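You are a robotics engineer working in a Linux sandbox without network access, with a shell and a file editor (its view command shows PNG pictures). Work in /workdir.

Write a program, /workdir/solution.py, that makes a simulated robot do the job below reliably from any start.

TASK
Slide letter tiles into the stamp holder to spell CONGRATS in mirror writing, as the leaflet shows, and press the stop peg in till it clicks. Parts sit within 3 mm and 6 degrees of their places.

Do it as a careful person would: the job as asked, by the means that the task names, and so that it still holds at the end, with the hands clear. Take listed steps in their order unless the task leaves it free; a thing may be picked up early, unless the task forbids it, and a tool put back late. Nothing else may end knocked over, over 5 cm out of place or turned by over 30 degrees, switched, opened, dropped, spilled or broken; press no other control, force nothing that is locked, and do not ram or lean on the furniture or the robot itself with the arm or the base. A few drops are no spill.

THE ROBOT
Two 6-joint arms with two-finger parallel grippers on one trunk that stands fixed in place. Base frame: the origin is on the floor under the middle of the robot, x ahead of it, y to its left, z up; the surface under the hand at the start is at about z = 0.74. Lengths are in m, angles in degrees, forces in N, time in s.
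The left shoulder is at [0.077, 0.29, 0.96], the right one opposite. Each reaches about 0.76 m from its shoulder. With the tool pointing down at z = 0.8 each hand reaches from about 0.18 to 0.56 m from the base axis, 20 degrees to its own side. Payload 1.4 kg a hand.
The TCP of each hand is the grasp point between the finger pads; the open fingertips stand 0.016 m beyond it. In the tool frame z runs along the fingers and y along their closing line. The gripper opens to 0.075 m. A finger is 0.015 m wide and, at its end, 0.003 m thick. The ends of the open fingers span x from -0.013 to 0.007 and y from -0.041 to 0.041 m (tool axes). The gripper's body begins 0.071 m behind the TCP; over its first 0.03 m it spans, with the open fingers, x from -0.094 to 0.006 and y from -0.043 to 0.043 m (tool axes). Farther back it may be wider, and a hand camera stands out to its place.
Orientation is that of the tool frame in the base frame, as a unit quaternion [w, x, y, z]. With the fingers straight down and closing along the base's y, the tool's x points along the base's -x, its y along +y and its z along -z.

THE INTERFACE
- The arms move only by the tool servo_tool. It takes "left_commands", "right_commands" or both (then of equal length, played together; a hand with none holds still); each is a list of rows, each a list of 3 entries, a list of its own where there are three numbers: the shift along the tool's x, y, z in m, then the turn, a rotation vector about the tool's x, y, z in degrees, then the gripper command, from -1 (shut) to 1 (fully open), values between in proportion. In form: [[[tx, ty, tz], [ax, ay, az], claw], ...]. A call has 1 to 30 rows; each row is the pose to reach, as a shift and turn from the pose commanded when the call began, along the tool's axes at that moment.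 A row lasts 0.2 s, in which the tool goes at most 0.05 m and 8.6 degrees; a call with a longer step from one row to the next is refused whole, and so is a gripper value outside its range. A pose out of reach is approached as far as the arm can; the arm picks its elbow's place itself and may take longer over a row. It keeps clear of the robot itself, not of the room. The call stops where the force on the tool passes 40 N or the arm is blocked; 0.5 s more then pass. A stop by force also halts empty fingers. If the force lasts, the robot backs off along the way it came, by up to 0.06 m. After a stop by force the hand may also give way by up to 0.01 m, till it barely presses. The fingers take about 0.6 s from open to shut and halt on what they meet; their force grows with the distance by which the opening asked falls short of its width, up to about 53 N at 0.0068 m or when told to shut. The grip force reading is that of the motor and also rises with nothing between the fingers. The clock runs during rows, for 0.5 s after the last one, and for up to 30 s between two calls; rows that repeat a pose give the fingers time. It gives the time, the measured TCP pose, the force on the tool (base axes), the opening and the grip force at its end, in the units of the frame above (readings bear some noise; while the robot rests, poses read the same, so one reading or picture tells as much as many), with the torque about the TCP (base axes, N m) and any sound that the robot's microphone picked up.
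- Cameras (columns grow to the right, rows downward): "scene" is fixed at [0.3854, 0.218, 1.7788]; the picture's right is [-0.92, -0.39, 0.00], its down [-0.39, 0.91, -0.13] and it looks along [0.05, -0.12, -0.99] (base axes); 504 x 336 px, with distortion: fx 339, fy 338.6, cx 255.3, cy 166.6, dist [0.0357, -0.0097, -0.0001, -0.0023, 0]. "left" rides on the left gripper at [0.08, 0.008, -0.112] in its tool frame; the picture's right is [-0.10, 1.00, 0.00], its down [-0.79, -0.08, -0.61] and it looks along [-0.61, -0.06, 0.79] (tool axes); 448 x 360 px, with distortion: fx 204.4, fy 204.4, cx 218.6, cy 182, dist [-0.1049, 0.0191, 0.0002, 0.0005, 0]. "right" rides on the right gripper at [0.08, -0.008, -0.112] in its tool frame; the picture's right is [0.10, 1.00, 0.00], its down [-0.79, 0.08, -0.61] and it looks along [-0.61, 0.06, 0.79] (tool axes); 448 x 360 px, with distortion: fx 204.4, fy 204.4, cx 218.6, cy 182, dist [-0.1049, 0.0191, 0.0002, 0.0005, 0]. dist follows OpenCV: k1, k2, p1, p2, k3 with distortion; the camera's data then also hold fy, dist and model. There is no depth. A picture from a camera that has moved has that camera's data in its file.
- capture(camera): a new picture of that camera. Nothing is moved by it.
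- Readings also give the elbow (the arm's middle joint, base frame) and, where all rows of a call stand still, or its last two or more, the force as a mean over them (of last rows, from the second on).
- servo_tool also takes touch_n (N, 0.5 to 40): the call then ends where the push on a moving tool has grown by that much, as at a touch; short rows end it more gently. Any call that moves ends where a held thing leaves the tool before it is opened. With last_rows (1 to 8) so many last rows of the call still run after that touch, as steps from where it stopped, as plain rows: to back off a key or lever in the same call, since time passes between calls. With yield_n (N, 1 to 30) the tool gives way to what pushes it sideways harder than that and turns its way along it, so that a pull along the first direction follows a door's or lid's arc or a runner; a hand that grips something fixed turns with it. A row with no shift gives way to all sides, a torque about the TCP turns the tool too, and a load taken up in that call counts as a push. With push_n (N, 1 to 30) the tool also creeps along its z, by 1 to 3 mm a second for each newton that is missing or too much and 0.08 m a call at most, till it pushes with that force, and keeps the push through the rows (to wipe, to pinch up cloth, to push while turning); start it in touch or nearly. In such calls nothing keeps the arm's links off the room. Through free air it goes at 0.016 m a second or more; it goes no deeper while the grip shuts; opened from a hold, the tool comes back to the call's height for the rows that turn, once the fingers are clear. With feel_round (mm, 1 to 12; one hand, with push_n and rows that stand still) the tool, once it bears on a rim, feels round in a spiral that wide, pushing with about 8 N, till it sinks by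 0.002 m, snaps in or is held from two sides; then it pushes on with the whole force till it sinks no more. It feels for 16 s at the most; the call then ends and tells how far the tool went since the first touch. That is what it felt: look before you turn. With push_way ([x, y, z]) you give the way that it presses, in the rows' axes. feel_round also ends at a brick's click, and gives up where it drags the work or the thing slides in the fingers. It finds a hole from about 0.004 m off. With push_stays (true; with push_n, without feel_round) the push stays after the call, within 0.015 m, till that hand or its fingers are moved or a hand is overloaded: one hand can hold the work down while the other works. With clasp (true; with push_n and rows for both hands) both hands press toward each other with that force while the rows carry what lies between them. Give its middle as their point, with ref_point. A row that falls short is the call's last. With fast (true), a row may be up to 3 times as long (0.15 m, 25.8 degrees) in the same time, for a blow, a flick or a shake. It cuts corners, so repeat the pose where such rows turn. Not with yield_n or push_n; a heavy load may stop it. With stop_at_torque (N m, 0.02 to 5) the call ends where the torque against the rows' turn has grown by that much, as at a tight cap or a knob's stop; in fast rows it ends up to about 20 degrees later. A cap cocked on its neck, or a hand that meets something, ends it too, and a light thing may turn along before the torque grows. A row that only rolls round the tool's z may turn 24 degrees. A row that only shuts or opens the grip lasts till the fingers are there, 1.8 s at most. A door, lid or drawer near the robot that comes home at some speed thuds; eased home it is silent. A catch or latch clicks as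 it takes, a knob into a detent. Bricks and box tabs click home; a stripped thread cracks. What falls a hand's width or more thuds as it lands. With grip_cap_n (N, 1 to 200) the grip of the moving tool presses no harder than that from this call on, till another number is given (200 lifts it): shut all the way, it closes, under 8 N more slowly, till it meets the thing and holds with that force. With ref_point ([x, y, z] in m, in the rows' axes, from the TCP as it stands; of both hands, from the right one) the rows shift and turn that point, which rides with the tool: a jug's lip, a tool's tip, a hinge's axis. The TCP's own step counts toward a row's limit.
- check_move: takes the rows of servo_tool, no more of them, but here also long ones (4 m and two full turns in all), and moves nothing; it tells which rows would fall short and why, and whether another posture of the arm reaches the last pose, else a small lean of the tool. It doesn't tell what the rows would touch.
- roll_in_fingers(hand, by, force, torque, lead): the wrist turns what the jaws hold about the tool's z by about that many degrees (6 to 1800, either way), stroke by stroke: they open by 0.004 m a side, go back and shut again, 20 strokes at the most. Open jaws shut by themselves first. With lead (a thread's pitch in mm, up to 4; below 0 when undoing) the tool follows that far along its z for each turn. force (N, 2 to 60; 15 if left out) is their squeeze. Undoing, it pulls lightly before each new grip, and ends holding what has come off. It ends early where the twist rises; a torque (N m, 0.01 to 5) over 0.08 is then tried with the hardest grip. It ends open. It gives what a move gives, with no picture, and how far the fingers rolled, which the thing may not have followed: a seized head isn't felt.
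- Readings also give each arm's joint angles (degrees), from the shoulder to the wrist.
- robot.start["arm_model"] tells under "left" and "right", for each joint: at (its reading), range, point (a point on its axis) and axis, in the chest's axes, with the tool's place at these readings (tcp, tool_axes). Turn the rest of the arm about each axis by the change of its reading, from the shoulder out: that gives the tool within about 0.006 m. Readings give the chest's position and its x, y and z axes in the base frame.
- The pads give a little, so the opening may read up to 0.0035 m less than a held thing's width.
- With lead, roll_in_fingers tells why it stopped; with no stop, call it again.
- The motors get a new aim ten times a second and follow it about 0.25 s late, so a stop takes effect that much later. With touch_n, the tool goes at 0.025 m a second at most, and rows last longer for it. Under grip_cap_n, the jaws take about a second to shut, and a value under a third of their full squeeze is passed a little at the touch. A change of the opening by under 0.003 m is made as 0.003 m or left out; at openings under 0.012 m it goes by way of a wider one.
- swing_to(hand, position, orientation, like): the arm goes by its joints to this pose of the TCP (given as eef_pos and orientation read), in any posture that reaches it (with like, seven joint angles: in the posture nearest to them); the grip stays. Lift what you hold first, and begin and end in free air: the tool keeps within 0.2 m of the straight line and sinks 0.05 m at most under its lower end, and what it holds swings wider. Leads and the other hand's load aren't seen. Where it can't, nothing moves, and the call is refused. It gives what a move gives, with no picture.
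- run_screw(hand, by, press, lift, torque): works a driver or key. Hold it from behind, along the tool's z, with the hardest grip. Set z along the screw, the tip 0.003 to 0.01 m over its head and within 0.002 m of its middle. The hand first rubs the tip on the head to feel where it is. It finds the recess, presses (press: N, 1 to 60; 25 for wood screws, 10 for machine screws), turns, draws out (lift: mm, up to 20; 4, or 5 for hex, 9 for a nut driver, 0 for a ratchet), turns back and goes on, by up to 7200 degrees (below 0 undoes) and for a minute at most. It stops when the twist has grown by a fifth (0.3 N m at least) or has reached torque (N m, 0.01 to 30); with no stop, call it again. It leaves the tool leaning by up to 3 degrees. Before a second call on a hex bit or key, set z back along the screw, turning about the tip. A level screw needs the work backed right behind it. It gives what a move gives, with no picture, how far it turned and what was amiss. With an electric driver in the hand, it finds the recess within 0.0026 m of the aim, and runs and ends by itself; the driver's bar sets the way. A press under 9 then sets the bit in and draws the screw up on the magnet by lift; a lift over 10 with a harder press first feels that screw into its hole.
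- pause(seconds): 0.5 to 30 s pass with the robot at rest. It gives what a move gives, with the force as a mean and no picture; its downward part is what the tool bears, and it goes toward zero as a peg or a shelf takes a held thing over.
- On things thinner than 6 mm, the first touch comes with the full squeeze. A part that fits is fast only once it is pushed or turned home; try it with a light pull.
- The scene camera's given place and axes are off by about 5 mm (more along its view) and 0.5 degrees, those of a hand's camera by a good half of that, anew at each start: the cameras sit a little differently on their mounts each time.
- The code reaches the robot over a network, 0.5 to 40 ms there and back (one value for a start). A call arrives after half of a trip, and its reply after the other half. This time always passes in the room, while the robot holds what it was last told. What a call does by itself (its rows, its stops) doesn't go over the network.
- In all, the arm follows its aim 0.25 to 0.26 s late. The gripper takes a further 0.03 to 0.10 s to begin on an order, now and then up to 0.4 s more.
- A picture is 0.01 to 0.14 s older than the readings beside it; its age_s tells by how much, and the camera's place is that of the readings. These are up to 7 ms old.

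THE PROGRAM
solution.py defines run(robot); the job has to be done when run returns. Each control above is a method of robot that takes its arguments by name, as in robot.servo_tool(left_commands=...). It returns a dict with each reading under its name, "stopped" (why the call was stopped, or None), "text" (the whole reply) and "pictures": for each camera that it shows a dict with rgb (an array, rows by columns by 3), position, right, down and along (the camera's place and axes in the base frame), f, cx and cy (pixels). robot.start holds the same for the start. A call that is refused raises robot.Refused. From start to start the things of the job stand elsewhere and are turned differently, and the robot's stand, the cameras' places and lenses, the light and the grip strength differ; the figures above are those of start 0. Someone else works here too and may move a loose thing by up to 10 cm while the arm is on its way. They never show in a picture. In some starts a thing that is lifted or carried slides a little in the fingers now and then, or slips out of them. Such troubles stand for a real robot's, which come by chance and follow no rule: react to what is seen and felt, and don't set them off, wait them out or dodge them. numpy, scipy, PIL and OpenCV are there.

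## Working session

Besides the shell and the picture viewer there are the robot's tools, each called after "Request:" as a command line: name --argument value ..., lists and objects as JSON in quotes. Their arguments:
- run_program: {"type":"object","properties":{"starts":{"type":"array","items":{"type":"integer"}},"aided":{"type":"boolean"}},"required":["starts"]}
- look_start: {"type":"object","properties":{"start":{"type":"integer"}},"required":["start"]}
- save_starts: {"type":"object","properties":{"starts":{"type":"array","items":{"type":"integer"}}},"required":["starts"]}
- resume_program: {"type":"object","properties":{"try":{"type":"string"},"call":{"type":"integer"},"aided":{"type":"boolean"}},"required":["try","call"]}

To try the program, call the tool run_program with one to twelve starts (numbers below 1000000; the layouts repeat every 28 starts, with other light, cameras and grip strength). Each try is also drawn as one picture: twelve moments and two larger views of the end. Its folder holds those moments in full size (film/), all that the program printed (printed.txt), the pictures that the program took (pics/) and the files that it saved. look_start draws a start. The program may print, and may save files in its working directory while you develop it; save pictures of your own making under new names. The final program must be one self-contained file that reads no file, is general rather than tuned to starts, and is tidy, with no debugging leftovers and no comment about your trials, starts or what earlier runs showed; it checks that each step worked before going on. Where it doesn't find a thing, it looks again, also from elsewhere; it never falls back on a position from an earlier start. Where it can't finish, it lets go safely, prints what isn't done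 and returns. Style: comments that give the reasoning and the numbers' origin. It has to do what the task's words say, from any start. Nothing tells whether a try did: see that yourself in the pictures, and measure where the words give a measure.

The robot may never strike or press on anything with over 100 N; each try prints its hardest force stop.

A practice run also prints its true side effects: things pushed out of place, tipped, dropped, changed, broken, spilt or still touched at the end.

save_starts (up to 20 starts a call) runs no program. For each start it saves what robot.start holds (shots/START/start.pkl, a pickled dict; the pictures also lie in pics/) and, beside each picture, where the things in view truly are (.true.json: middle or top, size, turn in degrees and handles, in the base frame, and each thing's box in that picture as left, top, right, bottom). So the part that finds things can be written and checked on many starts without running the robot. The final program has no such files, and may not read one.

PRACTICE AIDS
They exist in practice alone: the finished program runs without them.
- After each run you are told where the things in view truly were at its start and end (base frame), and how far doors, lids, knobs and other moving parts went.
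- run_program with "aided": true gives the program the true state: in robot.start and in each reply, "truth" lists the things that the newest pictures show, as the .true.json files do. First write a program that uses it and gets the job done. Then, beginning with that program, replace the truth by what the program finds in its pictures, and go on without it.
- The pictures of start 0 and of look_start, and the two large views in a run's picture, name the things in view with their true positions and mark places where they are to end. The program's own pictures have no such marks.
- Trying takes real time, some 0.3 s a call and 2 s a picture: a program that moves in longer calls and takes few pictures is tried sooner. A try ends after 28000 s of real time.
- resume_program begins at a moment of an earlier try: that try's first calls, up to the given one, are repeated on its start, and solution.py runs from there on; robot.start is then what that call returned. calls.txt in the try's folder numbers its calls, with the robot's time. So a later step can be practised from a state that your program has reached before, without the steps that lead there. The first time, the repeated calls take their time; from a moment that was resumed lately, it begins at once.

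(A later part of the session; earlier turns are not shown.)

```bash
cd /workdir/dev/parts; cat a_geom.py b_shapes.py c_picture.py
```

```text
"""Set CONGRATS in mirror writing in the stamp holder and lock it with the stop peg.

The arms are soft and read their pose wrongly by degrees, while a tile fits the holder
with under 2 mm to spare. So one Kalman filter (World) learns the arms' errors and the
things' places together from the hand cameras, and every step is aimed, and afterwards
checked, by a picture.

Lengths are in mm and angles in degrees. The room frame is the base frame, but with
z counted from the table top.
"""
import contextlib
import itertools

import cv2
import numpy as np
from scipy import ndimage
from scipy.spatial import ConvexHull
from scipy.spatial.transform import Rotation

# ---------------------------------------------------------------------------- poses

X, Y, Z = np.eye(3)
TABLE = 740 * Z


def frame(position=(0, 0, 0), rotation=(0, 0, 0)):
    """4 x 4 poses from positions and rotation vectors; leading axes broadcast."""
    p, r = np.broadcast_arrays(np.asarray(position, float), np.asarray(rotation, float))
    pose = np.zeros(p.shape[:-1] + (4, 4))
    turned = Rotation.from_rotvec(np.radians(r.reshape(-1, 3))).as_matrix()
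    pose[..., :3, :3] = turned.reshape(p.shape + (3,))
    pose[..., :3, 3] = p
    pose[..., 3, 3] = 1
    return pose


def turn(axis, angle):
    return frame(rotation=np.multiply.outer(angle, axis))


def twist(pose):
    """The position and rotation vector of poses, as six numbers."""
    r = Rotation.from_matrix(pose[..., :3, :3].reshape(-1, 3, 3)).as_rotvec(degrees=True)
    return np.concatenate([pose[..., :3, 3], r.reshape(pose.shape[:-2] + (3,))], -1)


def apply(pose, points):
    """The points (n x 3) as each of the poses places them."""
    return points @ np.swapaxes(pose[..., :3, :3], -1, -2) + pose[..., None, :3, 3]


def heading(pose):
    return np.degrees(np.arctan2(pose[..., 1, 0], pose[..., 0, 0]))


def norm(v):
    return np.linalg.norm(v, axis=-1)


def unit(v):
    return v / np.maximum(norm(v), 1e-9)[..., None]


inv = np.linalg.inv


def hanging(position, yaw, tilt=0, lean=0):
    """Tool poses with the fingers down and the camera looking towards yaw.

    tilt swings the fingertips towards yaw, about their closing line; lean sideways.
    """
    return frame(position) @ turn(Z, yaw) @ turn(-Y, tilt) @ turn(X, lean) @ turn(Y, 180)


# ----------------------------------------------------------------------- kinematics

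# The chain of robot.start["arm_model"], restated with all joints at zero: turntable,
# shoulder, elbow, wrist pitch, wrist yaw, roll. The limits leave room for friction.
SIDE = {"left": 1, "right": -1}
LINKS = np.array([(0, 0, 0), (20, 0, 0), (0, 0, 264), (-60, 0, 245), (0, 0, 74), (0, 0, 0)])
AXES = np.array([Z, Y, Y, Y, X, Z])
TCP = np.array([44, 0, 166.3])
LOW = np.array([-100, -40, 21, -84, -60, -114])
HIGH = np.array([100, 112, 165, 84, 60, 114])
# Rough masses (kg) and mass centres of the links. Only their proportions count: what
# a given load does to a joint is learned on the way.
MASSES = np.array([0, 1.5, 1.0, 0.45, 0.4, 0.7])
CENTRES = np.array([(0, 0, 0), (0, 0, 132), (-30, 0, 122), (0, 0, 52), (0, 0, 0), (5, 0, 60)])


def shoulder(hand):
    return np.array([60, 300 * SIDE[hand], 220.0])


def chain(hand, q):
    """The frames of the six joints and of the tool."""
    frames = [frame(shoulder(hand))]
    for link, axis, angle in zip(LINKS, AXES, np.moveaxis(q, -1, 0)):
        frames.append(frames[-1] @ frame(link, np.multiply.outer(angle, axis)))
    return np.stack(frames[1:] + [frames[-1] @ frame(TCP)], -3)


def forward(hand, q):
    return chain(hand, q)[..., -1, :, :]


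def backward(hand, pose, straightest):
    """Elbow-up joint angles. With the elbow at its straightest, the pose may fall short."""
    wrist = pose[..., :3, 3] - pose[..., :3, :3] @ TCP - shoulder(hand)
    table = np.degrees(np.arctan2(wrist[..., 1], wrist[..., 0]))
    m = turn(-Z, table) @ pose
    pitch = np.arctan2(m[..., 0, 2], m[..., 2, 2]) % (2 * np.pi)
    out = norm(wrist[..., :2]) - LINKS[1, 0] - LINKS[4, 2] * np.sin(pitch)
    up = wrist[..., 2] - LINKS[4, 2] * np.cos(pitch)
    upper, fore = norm(LINKS[2:4])
    crank = np.arctan2(-LINKS[3, 0], LINKS[3, 2])
    bend = np.arccos(np.clip((out**2 + up**2 - upper**2 - fore**2) / (2 * upper * fore), -1, 1))
    bend = np.maximum(bend, np.radians(straightest) - crank)
    lift = np.arctan2(out, up) - np.arctan2(fore * np.sin(bend), upper + fore * np.cos(bend))
    elbow = bend + crank
    yaw, roll = -np.arcsin(np.clip(m[..., 1, 2], -1, 1)), np.arctan2(m[..., 1, 0], m[..., 1, 1])
    return np.stack([table, *np.degrees([lift, elbow, pitch - lift - elbow, yaw, roll])], -1)


def slack(q):
    """How far the joint nearest to its limit is from it."""
    return np.minimum(q - LOW, HIGH - q).min(-1)


def load(q):
    """The torque (N m) that the arm's weight puts on each joint."""
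    frames = chain("left", q)[..., :6, :3, :]
    centres = np.einsum("...jab,jb->...ja", frames[..., :3], CENTRES) + frames[..., 3]
    moment = np.flip(np.cumsum(np.flip(MASSES[:, None] * centres, -2), -2), -2)
    moment -= np.cumsum(MASSES[::-1])[::-1, None] * frames[..., 3]
    return np.einsum("...ja,...jab,jb->...j", np.cross(moment, -9.81e-3 * Z), frames[..., :3], AXES)


def jacobian(hand, q, point):
    """How a frame fixed to the tool moves, in its own axes, per degree of each joint."""
    poses = forward(hand, q + np.vstack([np.zeros(6), 0.01 * np.eye(6)])) @ point
    return twist(inv(poses[0]) @ poses[1:]).T / 0.01


def room(position):
    return 1000 * np.array(position) - TABLE


def read_joints(hand, reply):
    """The joint angles read to 0.1 degrees only, so the finer TCP reading is blended in."""
    j, s = reply[hand + "_joint angles"], -SIDE[hand]
    q = np.array([s * j[0], j[1], j[3], j[4], s * (j[5] - 90), s * j[6]])
    tool = forward(hand, q)
    moves = tool[:3, :3] @ jacobian(hand, q, np.eye(4))[:3]
    miss = room(reply[hand + "_eef_pos"]) - tool[:3, 3]
    return q + moves.T @ np.linalg.solve(moves @ moves.T + 3 * np.eye(3), miss)


# --------------------------------------------------------------------------- shapes
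# All sizes were measured in calibrated close-ups. Each thing's origin is the middle of
# its underside.


def combinations(*ranges):
    return np.array(list(itertools.product(*ranges)), float).T


def box(x0, x1, y0, y1, z0, z1):
    return combinations((x0, x1), (y0, y1), (z0, z1)).T


def level(outline, z):
    return np.array([(x, y, z) for x, y in outline], float)


def prism(outline, z0, z1):
    return np.vstack([level(outline, z0), level(outline, z1)])


def arc(x, y, rx, ry, start=0, end=360):
    angles = np.radians(np.linspace(start, end, round(abs(end - start) / 22.5) + 1))
    return [(x + rx * np.cos(a), y + ry * np.sin(a)) for a in angles]


def bevelled(x, y):
    """A rectangle's closed outline, with 1 mm off its corners."""
    side = [(x, 1 - y), (x, y - 1), (x - 1, y), (1 - x, y)]
    return side + [(-a, -b) for a, b in side] + side[:1]


def wires(outline, z0, z1):
    """All edges of the prism over a closed outline."""
    low, high = level(outline, z0), level(outline, z1)
    return [low, high, *zip(low[1:], high[1:])]


def pieces(lines, length):
    """Cut polylines into pieces of about this length; gives their middles and spans."""
    middles, spans = [], []
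    for a, b in (pair for line in lines for pair in zip(line, line[1:])):
        a, span = np.array(a, float), np.subtract(b, a)
        n = max(1, round(norm(span) / length))
        middles += [a + span * (i + 0.5) / n for i in range(n)]
        spans += [span / n] * n
    return np.array(middles), np.array(spans)


class Solid:
    """A union of convex parts, each given by its corners."""

    def __init__(self, *parts):
        faces = [np.unique(ConvexHull(part).equations.round(5), axis=0) for part in parts]
        self.corners = np.vstack(parts)
        self.faces = np.vstack(faces)
        self.firsts = np.cumsum([0] + [len(f) for f in faces[:-1]])

    def heights(self, points):
        return points @ self.faces[:, :3].T + self.faces[:, 3]

    def distance(self, points):
        """Negative inside; outside never more than the true distance."""
        return np.maximum.reduceat(self.heights(points), self.firsts, -1).min(-1)

    def entry(self, eye, points, swell=0.0):
        """Where the rays from the eye (0) through the points (1) enter; inf if never."""
        a, b = self.heights(eye) - swell, self.heights(points) - swell
        t = a / np.where(a == b, -1e-9, a - b)
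        enter = np.maximum.reduceat(np.where(a > b, t, -np.inf), self.firsts, -1)
        leave = np.minimum.reduceat(np.where(a > b, np.inf, t), self.firsts, -1)
        return np.where((enter < leave) & (leave > 0), enter, np.inf).min(-1)


# A tile is a pink cube on a foot that stands out along y, with a dark letter on top.
HALF, TILE_TOP, FOOT_Y, FOOT_TOP, LETTER_Z = 11, 20.4, 16, 3.4, 21.75
BODY, FOOT = bevelled(HALF, HALF), bevelled(HALF, FOOT_Y)
TILE = Solid(prism(BODY, 0.3, TILE_TOP), prism(FOOT, 0.3, FOOT_TOP))
TILE_EDGES = pieces(wires(BODY, 0.3, TILE_TOP) + wires(FOOT, 0.3, FOOT_TOP), 5)
TILE_RIM = pieces([level(BODY, TILE_TOP)], 5)
# The middle lines of the letters, mirrored as on the tiles, upright along y. E and Y
# are spare tiles: they are known so as not to be taken for others.
STROKE = 2.6
HALF_S = [(-5.4, 5.3), (-3, 7.1), (0, 7.6), (3.2, 7.1), (5.8, 5), (6.2, 2.6), (4.2, 0.5), (0, 0)]
GLYPHS = {
    "S": [HALF_S, [(-x, -y) for x, y in HALF_S]],
    "T": [[(-6.6, 7.4), (6.6, 7.4)], [(0, 7.4), (0, -7.4)]],
    "A": [[(-7, -7.4), (-0.4, 7.4), (0.4, 7.4), (7, -7.4)], [(-5, -3.3), (5, -3.3)]],
    "R": [[(5.3, -7.4), (5.3, 7.5), *arc(-1.5, 3.6, 4.2, 3.9, 90, 270), (5.3, -0.3)],
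          [(-1, -1), (-6, -7.4)]],
    "G": [[*arc(0.3, 0, 6.7, 7.5, 135, -178), (-0.2, -0.3)]],
    "N": [[(-6, 7.4), (-6, -7.4)], [(-5.3, -7.4), (5.3, 7.4)], [(6, 7.4), (6, -7.4)]],
    "O": [arc(0, 0, 6.7, 7.5)],
    "C": [arc(-0.3, 0, 6.7, 7.5, -135, 135)],
    "E": [[(-5, 7.5), (5.3, 7.5), (5.3, -7.5), (-5, -7.5)], [(5.3, 0), (-3.3, 0)]],
    "Y": [[(-6.3, 7.4), (0, -0.5), (6.3, 7.4)], [(0, -0.5), (0, -7.4)]],
}
GLYPH_LINES = {letter: pieces([level(line, LETTER_Z) for line in lines], 3)
               for letter, lines in GLYPHS.items()}
REVERSIBLE = "SNO"  # these look the same upside down
WORD = "CONGRATS"[::-1]  # the leaflet's order: the S goes in first, to the closed end

# The holder is a T slot along x, closed at -x. At +x its lips are cut away, which leaves
# a flared bay for loading, with the peg's hole in its floor.
END, FLANK, FLOOR, WALL_TOP, LIP_TOP = 111, 29, 14, 18.1, 21
STOP, SLOT, LIP_END, THROAT, MOUTH, HOLE = -101.2, 11.7, 73.1, 16.4, 18.5, 87.1
LIP = [(STOP, SLOT), (67.6, SLOT), (LIP_END, 14.5), (LIP_END, FLANK), (-END, FLANK)]
WALL = [(LIP_END, FLANK), (LIP_END, THROAT), (END, MOUTH), (END, FLANK), (LIP_END, FLANK)]
MIRROR = np.array([1, -1, 1])
HALF_PARTS = [prism(LIP, WALL_TOP, LIP_TOP), prism(WALL, 0, WALL_TOP),
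              box(-END, LIP_END, THROAT, FLANK, 0, WALL_TOP)]
HALF_LINES = [level([(STOP, 0), *LIP, (-END, 0)], LIP_TOP), level(LIP[:2], WALL_TOP),
              level(WALL, WALL_TOP), level([*WALL[1:3], (END, 0)], FLOOR),
              level([(-END, 0), (-END, FLANK), (END, FLANK), (END, 0)], 0),
              level([(STOP, 0), (STOP, SLOT)], FLOOR), prism([(END, MOUTH)], FLOOR, WALL_TOP),
              prism([(END, FLANK)], 0, WALL_TOP), prism([(-END, FLANK)], 0, LIP_TOP)]
HOLDER = Solid(box(-END, END, -FLANK, FLANK, 0, FLOOR), box(-END, STOP, -FLANK, FLANK, 0, LIP_TOP),
               *HALF_PARTS, *(part * MIRROR for part in HALF_PARTS))
HOLDER_EDGES = pieces([*HALF_LINES, *(line * MIRROR for line in HALF_LINES),
                       level(arc(HOLE, 0, 5.5, 5.5), FLOOR)], 9)

PLACES = {name: -90 + 21.9 * i for i, name in enumerate(WORD)}  # shoulder to shoulder
ROW = Solid(box(-END, END, -HALF, HALF, FLOOR, FLOOR + TILE_TOP))  # the room for tiles

# The peg is a teal knob on a pin; it stands in a wooden block as high as the holder's floor.
PIN, KNOB, PEG_TOP = 8, 11, 29
PEG = Solid(prism(arc(0, 0, KNOB, KNOB), PIN, PEG_TOP), prism(arc(0, 0, 4, 4), 0, PIN))
PEG_EDGES = pieces(wires(arc(0, 0, KNOB, KNOB), PIN, PEG_TOP), 6)
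BLOCK = Solid(prism(arc(0, 0, 29, 29), 0, FLOOR))  # 40 mm square, turned any way

SOLIDS = {"holder": HOLDER, "peg": PEG, **dict.fromkeys(GLYPHS, TILE)}
EDGES = {"holder": HOLDER_EDGES, "peg": PEG_EDGES, **dict.fromkeys(GLYPHS, TILE_EDGES)}

CORE = combinations((-7, 0, 7), (-7, 0, 7), (11, 17)).T  # well inside a tile, and the knob too

PINCH = 14 * Z  # about where the jaws hold a thing
TIP = 16  # the fingertips stand this far beyond the TCP
FULL_WIDTH = 75


def finger(width):
    """A wedge that thickens outwards and away from the camera, in tool axes."""
    y = width / 2
    return np.vstack([box(-4, 6, y, y + 3, TIP, TIP), box(-55, 6, y, y + 28, -60, -60)])


def ribs(width, count):
    """This many points along each long edge of both fingers."""
    points = np.linspace(*np.split(finger(width), 2), count).reshape(-1, 3)
    return np.unique(np.vstack([points, points * MIRROR]), axis=0)


def gripper(width):
    """The fingers at this opening, their slides, the body and its motor."""
    y = width / 2 + 30
    return [finger(width), finger(width) * MIRROR, box(-60, 6, -y, y, -72, -58),
            box(-94, 6, -43, 43, -102, -68), box(-76, -12, -32, 32, -200, -100)]


CAMERA = Rotation.from_rotvec([0, -0.65, 0]).apply(box(-17, 17, -26, 26, -17, 17)) + (88, 0, -122)


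# ------------------------------------------------------------------------- pictures


def templates():
    """Every letter at every 5 degrees, as a zero-mean unit pattern within the top face."""
    grid = np.arange(-10, 11.0)
    spots = np.stack(np.meshgrid(grid, grid, [0], indexing="ij"), -1).reshape(-1, 3)
    disc = norm(spots) < 10.5
    turned = apply(turn(-Z, YAWS), spots[disc])[..., None, :2]
    patterns = []
    for lines in GLYPHS.values():
        dots = pieces(lines, 0.7)[0]
        ink = np.clip((STROKE / 2 - norm(turned - dots).min(-1)) / 2 + 0.5, 0, 1)
        patterns.append(unit(ink - ink.mean(-1, keepdims=True)))
    return disc, np.array(patterns)


YAWS = np.arange(0, 360, 5.0)
DISC, TEMPLATES = templates()
STEP = 0.25  # px between the samples across an edge
BEARINGS = np.array(arc(0, 0, 1, 1, 0, 157.5))


class Picture:
    """One picture of a hand camera, and the arm's state as it was taken."""

    def __init__(self, data, hand, q, aim, width):
        self.hand, self.q, self.aim, self.gripper = hand, q, aim, Solid(*gripper(width))
        self.focal = np.array([data["f"], data["fy"]])
        self.centre = np.array([data["cx"], data["cy"]])
        self.lens = np.array(data["dist"], float)
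        rgb = np.asarray(data["rgb"], np.float32)
        self.size = np.array(rgb.shape[1::-1])
        # The brightest unsaturated pixels are the grey table; they give the colour cast.
        bright = rgb.mean(2)
        grey = (bright < 245) & (np.ptp(rgb, axis=2) < 0.3 * bright)
        grey &= bright >= np.percentile(bright[grey], 70) if grey.any() else False
        if grey.any():
            rgb = rgb / np.median(rgb[grey] / bright[grey][:, None], 0)
        self.light = rgb.mean(2)
        self.red, self.blue = rgb[..., 0] - rgb[..., 1], rgb[..., 2] - rgb[..., 1]

    def project(self, points):
        """Pixels of points in the camera's frame. The lens model holds up to r2 = 3.5."""
        xy = points[..., :2] / np.maximum(points[..., 2:], 1)
        r2 = np.minimum((xy * xy).sum(-1, keepdims=True), 3.5)
        k1, k2, p1, p2, k3 = self.lens
        bent = xy * (1 + r2 * (k1 + r2 * (k2 + r2 * k3)))
        bent += 2 * xy.prod(-1, keepdims=True) * (p1, p2) + (r2 + 2 * xy * xy) * (p2, p1)
        return bent * self.focal + self.centre

    def shows(self, points, margin=5):
        pixels = self.project(points)
        return (points[..., 2] > 30) & ((pixels > margin) & (pixels < self.size - margin)).all(-1)

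    def meet(self, camera, pixel, z):
        """Where the ray through a pixel meets the height z; None if it points up."""
        flat = ((pixel - self.centre) / self.focal).reshape(1, 1, 2)
        ray = camera[:3, :3] @ np.append(cv2.undistortPoints(flat, np.eye(3), self.lens), 1)
        return camera[:3, 3] + ray * (z - camera[2, 3]) / ray[2] if ray[2] < -0.1 else None

    def sample(self, image, pixels):
        return ndimage.map_coordinates(image, [pixels[..., 1], pixels[..., 0]], order=1,
                                       mode="nearest")

    def blobs(self, colour):
        """The pixels of each patch of "pink" or "teal" that lies wholly in the picture."""
        red, blue, light = (cv2.GaussianBlur(c, (0, 0), 0.8)
                            for c in (self.red, self.blue, self.light + 8))
        # Tiles are a third redder than green; wood is so too, but lacks their blue.
        mask = (red > 0.15 * light) & (blue > 0) if colour == "pink" else red < -0.3 * light
        mask = ndimage.binary_fill_holes(ndimage.binary_closing(mask))
        count, labels, stats, _ = cv2.connectedComponentsWithStats(mask.astype(np.uint8))
        return [np.argwhere(labels == k)[:, ::-1] for k in range(1, count)
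                if 30 < stats[k, 4] < 9000 and (stats[k, :2] > 2).all()
                and (stats[k, :2] + stats[k, 2:4] < self.size - 2).all()]

    def misfit(self, camera, blob, solid, poses):
        """How badly a blob's widths in eight directions suit the solid at each pose.

        Size counts less than shape, as it goes with the camera's uncertain height.
        """
        seen = np.ptp(blob @ BEARINGS.T, axis=0) + 3  # the colour test trims 3 px off
        due = np.ptp(self.project(apply(inv(camera) @ poses, solid.corners)) @ BEARINGS.T, axis=-2)
        ratio = np.log(seen / np.maximum(due, 1))
        return np.hypot(ratio.std(-1), ratio.mean(-1) / 3)

    def detail(self, camera, point):
        """Pixels per mm on a level surface at a point, the foreshortened way."""
        ray = camera[..., :3, 3] - point
        return self.focal[0] * ray[..., 2] / norm(ray) ** 2

    def read_tile(self, camera, blob):
        """A pink blob's letter, pose and score; None unless it reads beyond doubt."""
        middle = self.meet(camera, blob.mean(0), 9)
        if middle is None or self.detail(camera, middle) < 0.28:
            return None
        middle[2] = 0
        # The outline tells the foot's direction, which an O alone would not.
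        misfit = self.misfit(camera, blob, TILE, frame(middle) @ turn(Z, YAWS))
        if misfit.min() > 0.08:
            return None
        grid = np.arange(-13, 14.0)
        spots = middle + np.stack(np.meshgrid(grid, grid, [LETTER_Z], indexing="ij"), -1)
        top = self.sample(self.light, self.project(apply(inv(camera), spots[:, :, 0])))
        windows = np.lib.stride_tricks.sliding_window_view(-top, (21, 21)).reshape(49, -1)[:, DISC]
        match = TEMPLATES @ unit(windows - windows.mean(1, keepdims=True)).T
        score = match - 2.5 * (misfit - misfit.min())[:, None]
        letter, yaw, shift = np.unravel_index(score.argmax(), score.shape)
        lead = score.max() - np.delete(score, letter, 0).max()
        pose = frame(middle + (shift // 7 - 3, shift % 7 - 3, 0), YAWS[yaw] * Z)
        # Drawings on the leaflet and half-hidden tiles score up to 0.7.
        return (list(GLYPHS)[letter], pose, score.max()) if score.max() > 0.72 and lead > 0.06 else None

    def read_peg(self, camera, blob):
        """The same for a teal blob. The peg is told from its drawings by the wood round it."""
        middle = self.meet(camera, blob.mean(0), FLOOR + KNOB)
        if middle is None or self.detail(camera, middle) < 0.28:
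            return None
        pose = frame((*middle[:2], FLOOR - PIN))
        ring = self.project(apply(inv(camera) @ pose, level(arc(0, 0, 16, 16), PIN)))
        wood = np.mean(self.sample(self.red - self.blue, ring) > 0.25 * self.sample(self.light, ring))
        return ("peg", pose, wood) if wood > 0.4 and self.misfit(camera, blob, PEG, pose) < 0.12 else None

    def tint(self, name, pixels):
        """How well the colour at these pixels suits a tile, or the peg; 1 will do.

        Tiles measure 0.3, half of that in glare, and the peg -0.5.
        """
        share = self.sample(self.red, pixels).sum() / (np.sum(self.sample(self.light, pixels) + 8) + 1)
        return share / (-0.2 if name == "peg" else 0.12)

    def responses(self, kind, pixels, spans, normals, offsets):
        """How clearly an edge of this kind lies at each offset along each normal; 1 will do.

        Contrast is taken relative to the light there, so that shadows do not matter.
        """
        along = np.linspace(-0.35, 0.35, 5)[:, None] * spans[:, None, None]
        spots = pixels[:, None, None] + offsets[:, None, None] * normals[:, None, None] + along
        light = self.sample(self.light, spots).mean(2)

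        def slope(profile, sigma, order):
            return ndimage.gaussian_filter1d(profile, sigma / STEP, 1, order, mode="nearest") / STEP**order

        ambient = light.mean(1, keepdims=True) + 12
        if kind == "metal":  # shiny: a step either way, or a thin line
            return np.hypot(slope(light, 0.6, 1), 1.3 * slope(light, 0.75, 2)) / ambient / 0.025
        if kind == "ink":
            return slope(light, 1.0, 2) / ambient / 0.04
        if kind == "crease":
            return np.abs(slope(light, 0.7, 1)) / ambient / 0.04
        # A coloured thing's outline. In the hand's shadow, brightness tells more than colour.
        colour = self.sample(self.red, spots).mean(2) * (1 if kind == "pink" else -1)
        fading = np.maximum(-slope(colour, 0.7, 1), 0)
        return np.hypot(fading / 0.03, slope(light, 0.7, 1) / 0.06) / ambient
```

```bash
cd /workdir/dev/parts; cat d_world.py
```

```text
# ------------------------------------------------------------- what is believed true

# How an arm's true pose differs from its readings: the usual value and the spread
# of each part, from fits to pictures taken over the whole workspace.
ARM_ERRORS = {
    "base": ((0, 0, 0, 0, -0.6, 0), (10, 3, 3, 0.3, 0.4, 0.3)),  # the arm's foot, moved and tipped
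    "offset": ((0, 0, 0, 0, 0, 0), (1, 3, 3, 3, 2.5, 3)),  # the joints' zeros
    "sag": ((0, 0.045, 0.04, 0.5, 0.8, 0), (0, 0.04, 0.08, 0.3, 0.4, 0)),  # degrees per N m of weight
    "play": ((0.19, 0.08, 0.06, 0.07, 0.11, 0.08), (0.08,) * 6),  # the link trails its motor
    "mount": ((0, 0, 0, 0, 0, 0), (3, 3, 3, 0.4, 0.4, 0.4)),  # the camera on the hand
    "swell": ((0, -0.4, 0, 0, 0, 0), (0.1, 0.3, 0, 0, 0, 0)),  # px by which pink and teal spread
    "rest": ((0, 0, 0, 0, 0, 0), (0.08, 0.1, 0.12, 0.15, 0.15, 0.15)),  # holds only nearby
}
# A joint stops this far short of its command (measured on slow steps).
FRICTION = np.array([0.3, 1.4, 1.1, 0.75, 0.75, 0.9])
SEEN = 0.58  # of a thing's edges must be found; where it truly is, 0.7 or more are


def flat(shift, angle):
    """The spread of a thing that lies flat on something."""
    return np.array([shift, shift, 0, 0, 0, angle], float)


class World:
    """An iterated Kalman filter over both arms' errors and all things' poses.

    A thing's pose is its last stated place, in its carrier's frame (the room, the holder
    or a hand), times a small correction that is part of the state.
    """

    def __init__(self, start):
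        keys = [*itertools.product(SIDE, ARM_ERRORS), *SOLIDS]
        self.slot = {key: slice(6 * i, 6 * i + 6) for i, key in enumerate(keys)}
        self.x = np.zeros(6 * len(keys))
        self.cov = np.zeros((len(self.x),) * 2)
        self.mounts, self.last_view, self.places = {}, {}, {}
        for hand in SIDE:
            for part, (usual, spread) in ARM_ERRORS.items():
                self.x[self.slot[hand, part]] = usual
                self.loosen((hand, part), spread)
            data = start["pictures"][hand]
            axes = Rotation.from_matrix(np.transpose([data["right"], data["down"], data["along"]]))
            camera = frame(room(data["position"]), axes.as_rotvec(degrees=True))
            self.mounts[hand] = inv(forward(hand, read_joints(hand, start))) @ camera

    def loosen(self, key, spread):
        """Add doubt: six spreads, or rows of six that each are one way of erring."""
        ways = np.diag(spread) if np.ndim(spread) == 1 else spread
        self.cov[self.slot[key], self.slot[key]] += ways.T @ ways

    def put(self, name, pose, spread, carrier="room"):
        """State a thing's place anew and forget what was known of it."""
        self.places[name] = carrier, pose
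        self.x[self.slot[name]] = self.cov[self.slot[name]] = self.cov[:, self.slot[name]] = 0
        self.loosen(name, spread)

    def shake(self, name, shift, angle):
        """Allow that a thing has slid and turned: on what it lies on, or between the jaws."""
        if self.carrier(name) not in SIDE:
            return self.loosen(name, flat(shift, angle))
        # Along the line of sight only its size would tell, and that misleads by 2 mm;
        # so it is taken to slide mostly across that line.
        back = inv(self.local(name))
        normal, sight = back[:3, 1], unit((back @ self.lens(self.carrier(name)))[:3, 3] - PINCH)
        across = unit(np.cross(normal, sight))
        shifts = shift * across, shift / 5 * np.cross(normal, across), np.radians(angle) * np.cross(PINCH, normal)
        return self.loosen(name, np.hstack([shifts, np.outer((0, 0, angle), normal)]))

    def touch(self, name, hand, q, aim, height):
        """Learn from a held tile's foot resting at a height; this tells how far off it is."""
        def lowest(x):
            return apply(self.pose(name, self.tool(hand, q, aim, x), x), TILE.corners)[..., 2].min(-1) - 0.3

        slope = (lowest(self.x + 1e-3 * np.eye(len(self.x))) - lowest(self.x)) / 1e-3
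        gain = self.cov @ slope / (slope @ self.cov @ slope + 0.5**2)
        self.x += gain * (height - lowest(self.x))
        self.cov -= np.outer(gain, slope @ self.cov)

    def loaded(self):
        return [name for name in self.places if self.carrier(name) == "holder"]

    def held(self, hand):
        return next((name for name in self.places if self.carrier(name) == hand), None)

    def carrier(self, name):
        return self.places[name][0] if name in self.places else None

    def moved(self, key, x=None):
        x = (self.x if x is None else x)[..., self.slot[key]]
        return frame(x[..., :3], x[..., 3:])

    def local(self, name, x=None):
        """A thing's pose in its carrier's frame."""
        return self.places[name][1] @ self.moved(name, x)

    def pose(self, name, tool=None, x=None):
        """A thing's pose in the room; for a held thing, give the tool's."""
        carrier, pose = self.carrier(name), self.local(name, x)
        if carrier == "holder":
            return self.pose("holder", x=x) @ pose
        return pose if carrier == "room" else tool @ pose

    def bias(self, hand, q, trail, x):
        """True minus read joint angles; trail (-1 to 1) is the side the play lies on."""
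        offset, sag, play, rest = (x[..., self.slot[hand, part]]
                                   for part in ("offset", "sag", "play", "rest"))
        return offset + sag * load(q) + play * trail + rest

    def base(self, hand, x=None):
        return frame(shoulder(hand)) @ self.moved((hand, "base"), x) @ frame(-shoulder(hand))

    def tool(self, hand, q, aim=None, x=None):
        """The tool's true pose when the joints read q and are commanded to aim."""
        trail = 0 if aim is None else np.clip((q - aim) / FRICTION, -1, 1)
        true = q + self.bias(hand, q, trail, self.x if x is None else x)
        return self.base(hand, x) @ forward(hand, true)

    def joints(self, hand, tool):
        """What the joints read when the tool truly has this pose."""
        offset = self.x[self.slot[hand, "offset"]]
        true = backward(hand, inv(self.base(hand)) @ tool, LOW[2] + max(offset[2], -4))
        return true - self.bias(hand, true - offset, 0, self.x)

    def lens(self, hand, x=None):
        """The camera's pose in the tool's frame."""
        return self.mounts[hand] @ self.moved((hand, "mount"), x)

    def camera(self, picture):
        return self.tool(picture.hand, picture.q, picture.aim) @ self.lens(picture.hand)

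    def in_camera(self, picture, x):
        """The poses of all things in the camera's frame, for one state or many."""
        tool = self.tool(picture.hand, picture.q, picture.aim, x)
        back = inv(tool @ self.lens(picture.hand, x))
        return {name: back @ self.pose(name, tool, x) for name in self.places
                if self.carrier(name) in ("room", "holder", picture.hand)}

    def linearise(self, picture, points):
        """For each thing's points: their pixels, and how these change with the state."""
        free = np.flatnonzero(self.cov.diagonal())
        poses = self.in_camera(picture, np.vstack([self.x, self.x + 1e-3 * np.eye(len(self.x))[free]]))
        result = {}
        for name, some in points.items():
            pixels = picture.project(apply(poses[name], some))
            slopes = np.zeros(pixels.shape[1:] + self.x.shape)
            slopes[..., free] = np.moveaxis(pixels[1:] - pixels[0], 0, -1) / 1e-3
            result[name] = pixels[0], slopes
        return result

    def fit(self, picture, prior, marks, noise):
        """Move the state to suit the marks; gives the new covariance.

        A thing's marks are points of it, directions in the picture, the pixels found for
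        them, which count only along those directions, and which swell each is subject to.
        Neighbouring marks err alike, so those of one thing weigh no more than ten together.
        """
        gain, swell = np.eye(len(prior)), self.slot[picture.hand, "swell"]
        if not marks:
            self.x = prior.copy()
        for _ in range(3 if marks else 0):
            rows, misses, weights = [], [], []
            linear = self.linearise(picture, {name: m[0] for name, m in marks.items()})
            for name, (pixels, slopes) in linear.items():
                _, normals, found, swells = marks[name]
                rows.append(np.einsum("na,nak->nk", normals, slopes))
                rows[-1][:, swell] = swells
                misses.append(((found - pixels) * normals).sum(1) - swells @ self.x[swell])
                weights.append(np.full(len(found), min(1, 10 / len(found)) / noise**2))
            rows, misses, weights = map(np.concatenate, (rows, misses, weights))
            wanted, trust = misses + rows @ (self.x - prior), np.ones(len(misses))
            for _ in range(4):  # stray marks lose their weight
                weighted = rows.T * (weights * trust)
                gain = inv(np.eye(len(prior)) + self.cov @ weighted @ rows)
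                step = gain @ self.cov @ (weighted @ wanted)
                trust = 1 / (1 + ((wanted - rows @ step) / (1.5 * noise)) ** 2)
            self.x = prior + step
        cov = gain @ self.cov
        return (cov + cov.T) / 2

    def recognise(self, picture):
        """Read loose tiles and the peg. One that isn't where it was believed is put anew."""
        camera, marks = self.camera(picture), {}
        readings = [picture.read_tile(camera, blob) for blob in picture.blobs("pink")]
        readings += [picture.read_peg(camera, blob) for blob in picture.blobs("teal")]
        # What shows in the slot or in the hand is no loose thing, whatever it reads as.
        screens = [(ROW if name == "holder" else SOLIDS[name], inv(camera @ pose))
                   for name, pose in self.in_camera(picture, self.x).items()
                   if name in ("holder", self.held(picture.hand))]
        for name, pose, _ in sorted(filter(None, readings), key=lambda r: -r[2]):
            ray = np.array([camera[:3, 3], pose[:3, 3] + 9 * Z])
            if (name in marks or self.carrier(name) not in (None, "room")
                    or any(solid.entry(*apply(back, ray)) < 1 for solid, back in screens)):
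                continue
            points = level([(10, 0), (0, 10), (-10, 0), (0, -10)], LETTER_Z)
            agrees = name in self.places
            if agrees:
                period = 1e-3 if name == "peg" else 180 if name in REVERSIBLE else 360
                angle = heading(inv(pose) @ self.pose(name))
                pose = pose @ turn(Z, period * round(angle / period))
                agrees = abs(angle - period * round(angle / period)) < 20
            found = picture.project(apply(inv(camera) @ pose, points))
            if agrees:
                pixels, slopes = self.linearise(picture, {name: points})[name]
                miss, slope = (found - pixels).mean(0), slopes.mean(0)
                agrees = miss @ np.linalg.solve(slope @ self.cov @ slope.T + np.eye(2), miss) < 20
            if not agrees:
                self.put(name, pose, flat(60, 0 if name == "peg" else 20))
            marks[name] = (np.repeat(points, 2, 0), np.tile(np.eye(2), (4, 1)),
                           np.repeat(found, 2, 0), np.zeros((8, 6)))
        return marks

    def entry(self, poses, name, points, other, swell):
        """Where the camera's rays through a thing's points enter another thing."""
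        back = inv(poses[other])
        return SOLIDS[other].entry(back[:3, 3], apply(back @ poses[name], points), swell)

    def unhidden(self, picture, poses, name, points):
        """Which of a thing's points neither the hand nor another thing hides."""
        lens, held = self.lens(picture.hand), self.carrier(name) == picture.hand
        keep = picture.shows(apply(poses[name], points))
        keep &= picture.gripper.entry(lens[:3, 3], apply(lens @ poses[name], points), -0.5 if held else 3) > 1
        for other in poses.keys() - {name} if keep.any() else ():
            keep &= self.entry(poses, name, points, other, 1 if name == "holder" else -0.7) > 1
        return keep

    def outline(self, picture, name, poses):
        """A thing's edges that should show, by kind: middles, and spans that keep it to one side."""
        solid, eye = SOLIDS[name], inv(poses[name])[:3, 3]
        kinds = {{"holder": "metal", "peg": "teal"}.get(name, "pink"): EDGES[name]}
        if name in GLYPHS:
            # Seen close and from low down, the raised letter's flanks mislead; the top's rim doesn't.
            low = norm(eye) < 170 and eye[2] - TILE_TOP < 0.65 * norm(eye - TILE_TOP * Z)
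            kinds.update({"crease": TILE_RIM} if low else {"ink": GLYPH_LINES[name]})
        for kind, (points, spans) in kinds.items():
            across = unit(np.cross(spans, points - eye))
            outer, inner = (np.isfinite(solid.entry(eye, points + s * across)) for s in (0.2, -0.2))
            sign = np.where(outer, -1, 1)[:, None]
            if kind in ("pink", "teal"):  # colour shows only the silhouette
                keep = outer != inner
            else:
                keep = (solid.entry(eye, points, -0.1) > 0.999) & (outer & inner | (kind != "crease"))
            points, spans, across = points[keep], (sign * spans)[keep], (sign * across)[keep]
            keep = self.unhidden(picture, poses, name, points)
            for other in poses.keys() & GLYPHS.keys() - {name} if kind == "pink" else ():
                keep &= np.isinf(self.entry(poses, name, points + 2 * across, other, 0))  # pink on pink
            if keep.any():
                yield kind, points[keep], spans[keep]

    def trace(self, picture, name, poses, reach):
        """Find a thing's edges: its marks, and how many were looked for.

        First the whole outline is shifted, by up to reach px, to where it suits best.
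        """
        offsets = np.arange(-reach - 4, reach + 4.1, STEP)
        found = []
        for kind, points, spans in self.outline(picture, name, poses):
            pixels, a, b = (picture.project(apply(poses[name], points + s * spans)) for s in (0, -0.5, 0.5))
            normals = unit(b - a)[:, ::-1] * (1, -1)
            strength = picture.responses(kind, pixels, b - a, normals, offsets)
            swells = np.tile([kind == "pink", kind == "teal", 0, 0, 0, 0], (len(points), 1))
            found.append([v[norm(spans) * norm(b - a) > 3] for v in (points, pixels, normals, strength, swells)])
        if sum(len(some[0]) for some in found) < 8:
            return None, 0
        points, pixels, normals, strength, swells = map(np.concatenate, zip(*found))
        n = np.arange(len(points))
        shifts = np.mgrid[-reach:reach + 0.1:0.5, -reach:reach + 0.1:0.5].reshape(2, -1).T
        shifts = shifts[norm(shifts) <= reach]
        votes = np.tanh(strength / 3)[n, np.round((shifts @ normals.T - offsets[0]) / STEP).astype(int)]
        votes = votes @ (1 / ((normals @ normals.T) ** 4).sum(1))  # each direction counts alike
        shift = shifts[np.argmax(votes * (1 - 0.15 * (norm(shifts) / (reach + 1)) ** 2))]
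        away = offsets - (normals @ shift)[:, None]
        k = np.where(np.abs(away) < 1.8, strength, -np.inf).argmax(1)
        before, peak, after = strength[n, k - 1], strength[n, k], strength[n, k + 1]
        good = (peak > 1) & (peak >= before) & (peak >= after)
        if name != "holder":  # edges are found in any clutter, so the colour must suit as well
            core = CORE + PIN * Z * (name == "peg")
            core = apply(poses[name], core[self.unhidden(picture, poses, name, core)])
            good &= picture.tint(name, picture.project(core) + shift) > 1
        offset = offsets[k] + STEP / 2 * (after - before) / np.maximum(2 * peak - before - after, 1e-6)
        return [v[good] for v in (points, normals, pixels + normals * offset[:, None], swells)], len(points)

    def update(self, picture):
        """Learn from a picture. Gives, for each thing in view, the share of its edges found."""
        hand = picture.hand
        # What is left of an arm's error fades over some 20 degrees of travel or 2 of strain.
        now = np.append(picture.q, 10 * (picture.aim - picture.q) * (np.abs(picture.aim - picture.q) > 2 * FRICTION))
        kept = 0.9 * np.exp(-norm(now - self.last_view.get(hand, now)) / 20)
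        self.last_view[hand], rest = now, self.slot[hand, "rest"]
        self.x[rest] *= kept
        self.cov[rest] *= kept
        self.cov[:, rest] *= kept
        self.loosen((hand, "rest"), np.sqrt(1 - kept**2) * np.array(ARM_ERRORS["rest"][1]))

        self.loosen((hand, "swell"), (0.05, 0.15, 0, 0, 0, 0))
        if self.held(hand):  # things creep in the jaws, by a degree or two on a journey
            self.shake(self.held(hand), 0.3, 1.5)

        read = self.recognise(picture)
        prior = self.x.copy()
        cov = self.fit(picture, prior, read, 1.5)
        poses = self.in_camera(picture, self.x)
        near = [name for name, pose in poses.items() if picture.shows(apply(pose, SOLIDS[name].corners)).any()
                and norm(pose[:3, 3]) < 450]
        reach = {}
        for name, (_, slopes) in self.linearise(picture, {name: np.zeros((1, 3)) for name in near}).items():
            reach[name] = min(2 + round(2.5 * np.sqrt(np.trace(slopes[0] @ cov @ slopes[0].T))), 12)
        shares = {}
        for first in (True, False, False):
            marks = {}
            for name in near:
                some, sought = self.trace(picture, name, poses, reach[name] if first else 0)
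                if sought:
                    shares[name] = len(some[0]) / sought
                    if shares[name] > 0.5:
                        marks[name] = some
            if marks:
                cov = self.fit(picture, prior, marks, 0.5)
                poses = self.in_camera(picture, self.x)
        self.cov = cov
        return shares

    def try_out(self, name, poses, spread, carrier, pictures):
        """Put a thing at that pose where most of its edges are found; gives their share."""
        shares = []
        for pose in poses:
            self.put(name, pose, spread, carrier)
            traces = [self.trace(p, name, self.in_camera(p, self.x), 3) for p in pictures
                      if p.detail(self.camera(p), self.pose(name)[:3, 3]) > 0.25]
            found = sum(len(marks[0]) for marks, _ in traces if marks)
            shares.append(found / sum(sought + 5 for _, sought in traces) if found else 0)
        self.put(name, poses[np.argmax(shares)], spread, carrier)
        self.tried = shares
        return max(shares)

    def find_in_slot(self, picture, name):
        """Look for a tile along the slot; it stays unknown unless it is found."""
        poses = frame(np.outer(np.arange(PLACES[name], END, 3), X) + FLOOR * Z)
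        if self.try_out(name, poses, (2, 0.5, 0, 0, 0, 2), "holder", [picture]) < SEEN:
            del self.places[name]

    def ground_views(self, pictures, spots, detail):
        """For each picture: which of a grid of spots it shows, and the log brightness's slope."""
        for picture in pictures:
            camera, lens = self.camera(picture), self.lens(picture.hand)
            points = apply(inv(camera), spots)
            seen = picture.shows(points) & (picture.detail(camera, spots) > detail)
            seen[seen] = picture.gripper.entry(lens[:3, 3], apply(lens, points[seen]), 5) > 1
            dx, dy = np.gradient(np.log(picture.sample(picture.light, picture.project(points)) + 12))
            yield seen, dx + 1j * dy

    def find_wall(self, pictures, inside):
        """The line beyond these points where the table darkens most: its normal and distance."""
        cell, fall, cover = 6, 0, 1
        spots = np.moveaxis(np.mgrid[0:1000:cell, -700:700:cell, 0:1][..., 0], 0, -1) + 0.0
        for seen, slope in self.ground_views(pictures, spots, 0.08):
            fall, cover = fall - seen * slope / (np.abs(slope) + 0.5), cover + seen
        lines = []
        for out in turn(Z, np.arange(-120, 121))[:, :3, 0]:
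            first = (inside @ out[:2]).max()
            steps = np.floor((spots @ out - first) / cell).astype(int)
            near = (steps >= 0) & (steps < 50)
            sums = np.bincount(steps[near], (fall / cover * (out @ (1, -1j, 0))).real[near], 50)
            sums = ndimage.gaussian_filter1d(sums, 1.5)
            lines.append((sums.max(), out, first + cell * (sums.argmax() + 0.5)))
        self.lines = lines
        return max(lines, key=lambda line: line[0])[1:]

    def find_holder(self, pictures):
        """Put the holder where its edges suit the pictures best; gives the share found."""
        cell, half, edges, cover = 2, 60, 0, 2
        spots = np.moveaxis(np.mgrid[0:900:cell, -600:600:cell, 20:21][..., 0], 0, -1) + 0.0
        for seen, slope in self.ground_views(pictures, spots, 0.25):
            # Squaring makes an edge the same whichever side is the brighter.
            edges, cover = edges + seen * slope**2 / (np.abs(slope)**2 + 0.03**2), cover + seen
        # What lies at another height smears out, and is taken off with the wider blur.
        edges = ndimage.gaussian_filter(edges / cover, 0.8) - ndimage.gaussian_filter(edges / cover, 4)
        edges = edges.astype(np.complex64)[..., None].view(np.float32)
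        points, spans = pieces([line * m for line in HALF_LINES[:3:2] for m in (1, MIRROR)], cell)
        best, yaws = np.full(np.subtract(edges.shape[:2], 2 * half), -np.inf), 0
        for yaw in range(0, 360, 2):
            pattern = np.zeros((2 * half + 1, 2 * half + 1, 1), np.complex64)
            i, j = np.round(apply(turn(Z, yaw), points)[:, :2] / cell + half).astype(int).T
            # The few cross edges count thrice: they tell it from the table's long ones.
            across = unit(spans)[:, :2] @ (1j, -1)
            pattern[i, j, 0] = across**2 * np.exp(2j * np.radians(yaw)) * (1 + 2 * across.real**2)
            score = cv2.matchTemplate(edges, pattern.view(np.float32), cv2.TM_CCORR)
            best, yaws = np.maximum(best, score), np.where(score > best, yaw, yaws)
        poses = []
        for _ in range(5):
            i, j = np.unravel_index(best.argmax(), best.shape)
            best[max(i - 5, 0):i + 6, max(j - 5, 0):j + 6] = -np.inf
            poses += [frame(spots[i + half, j + half] * (1, 1, 0), (yaws[i, j] + flip) * Z)
                      for flip in (0, 180)]
        return self.try_out("holder", poses, flat(4, 2), "room", pictures)
```

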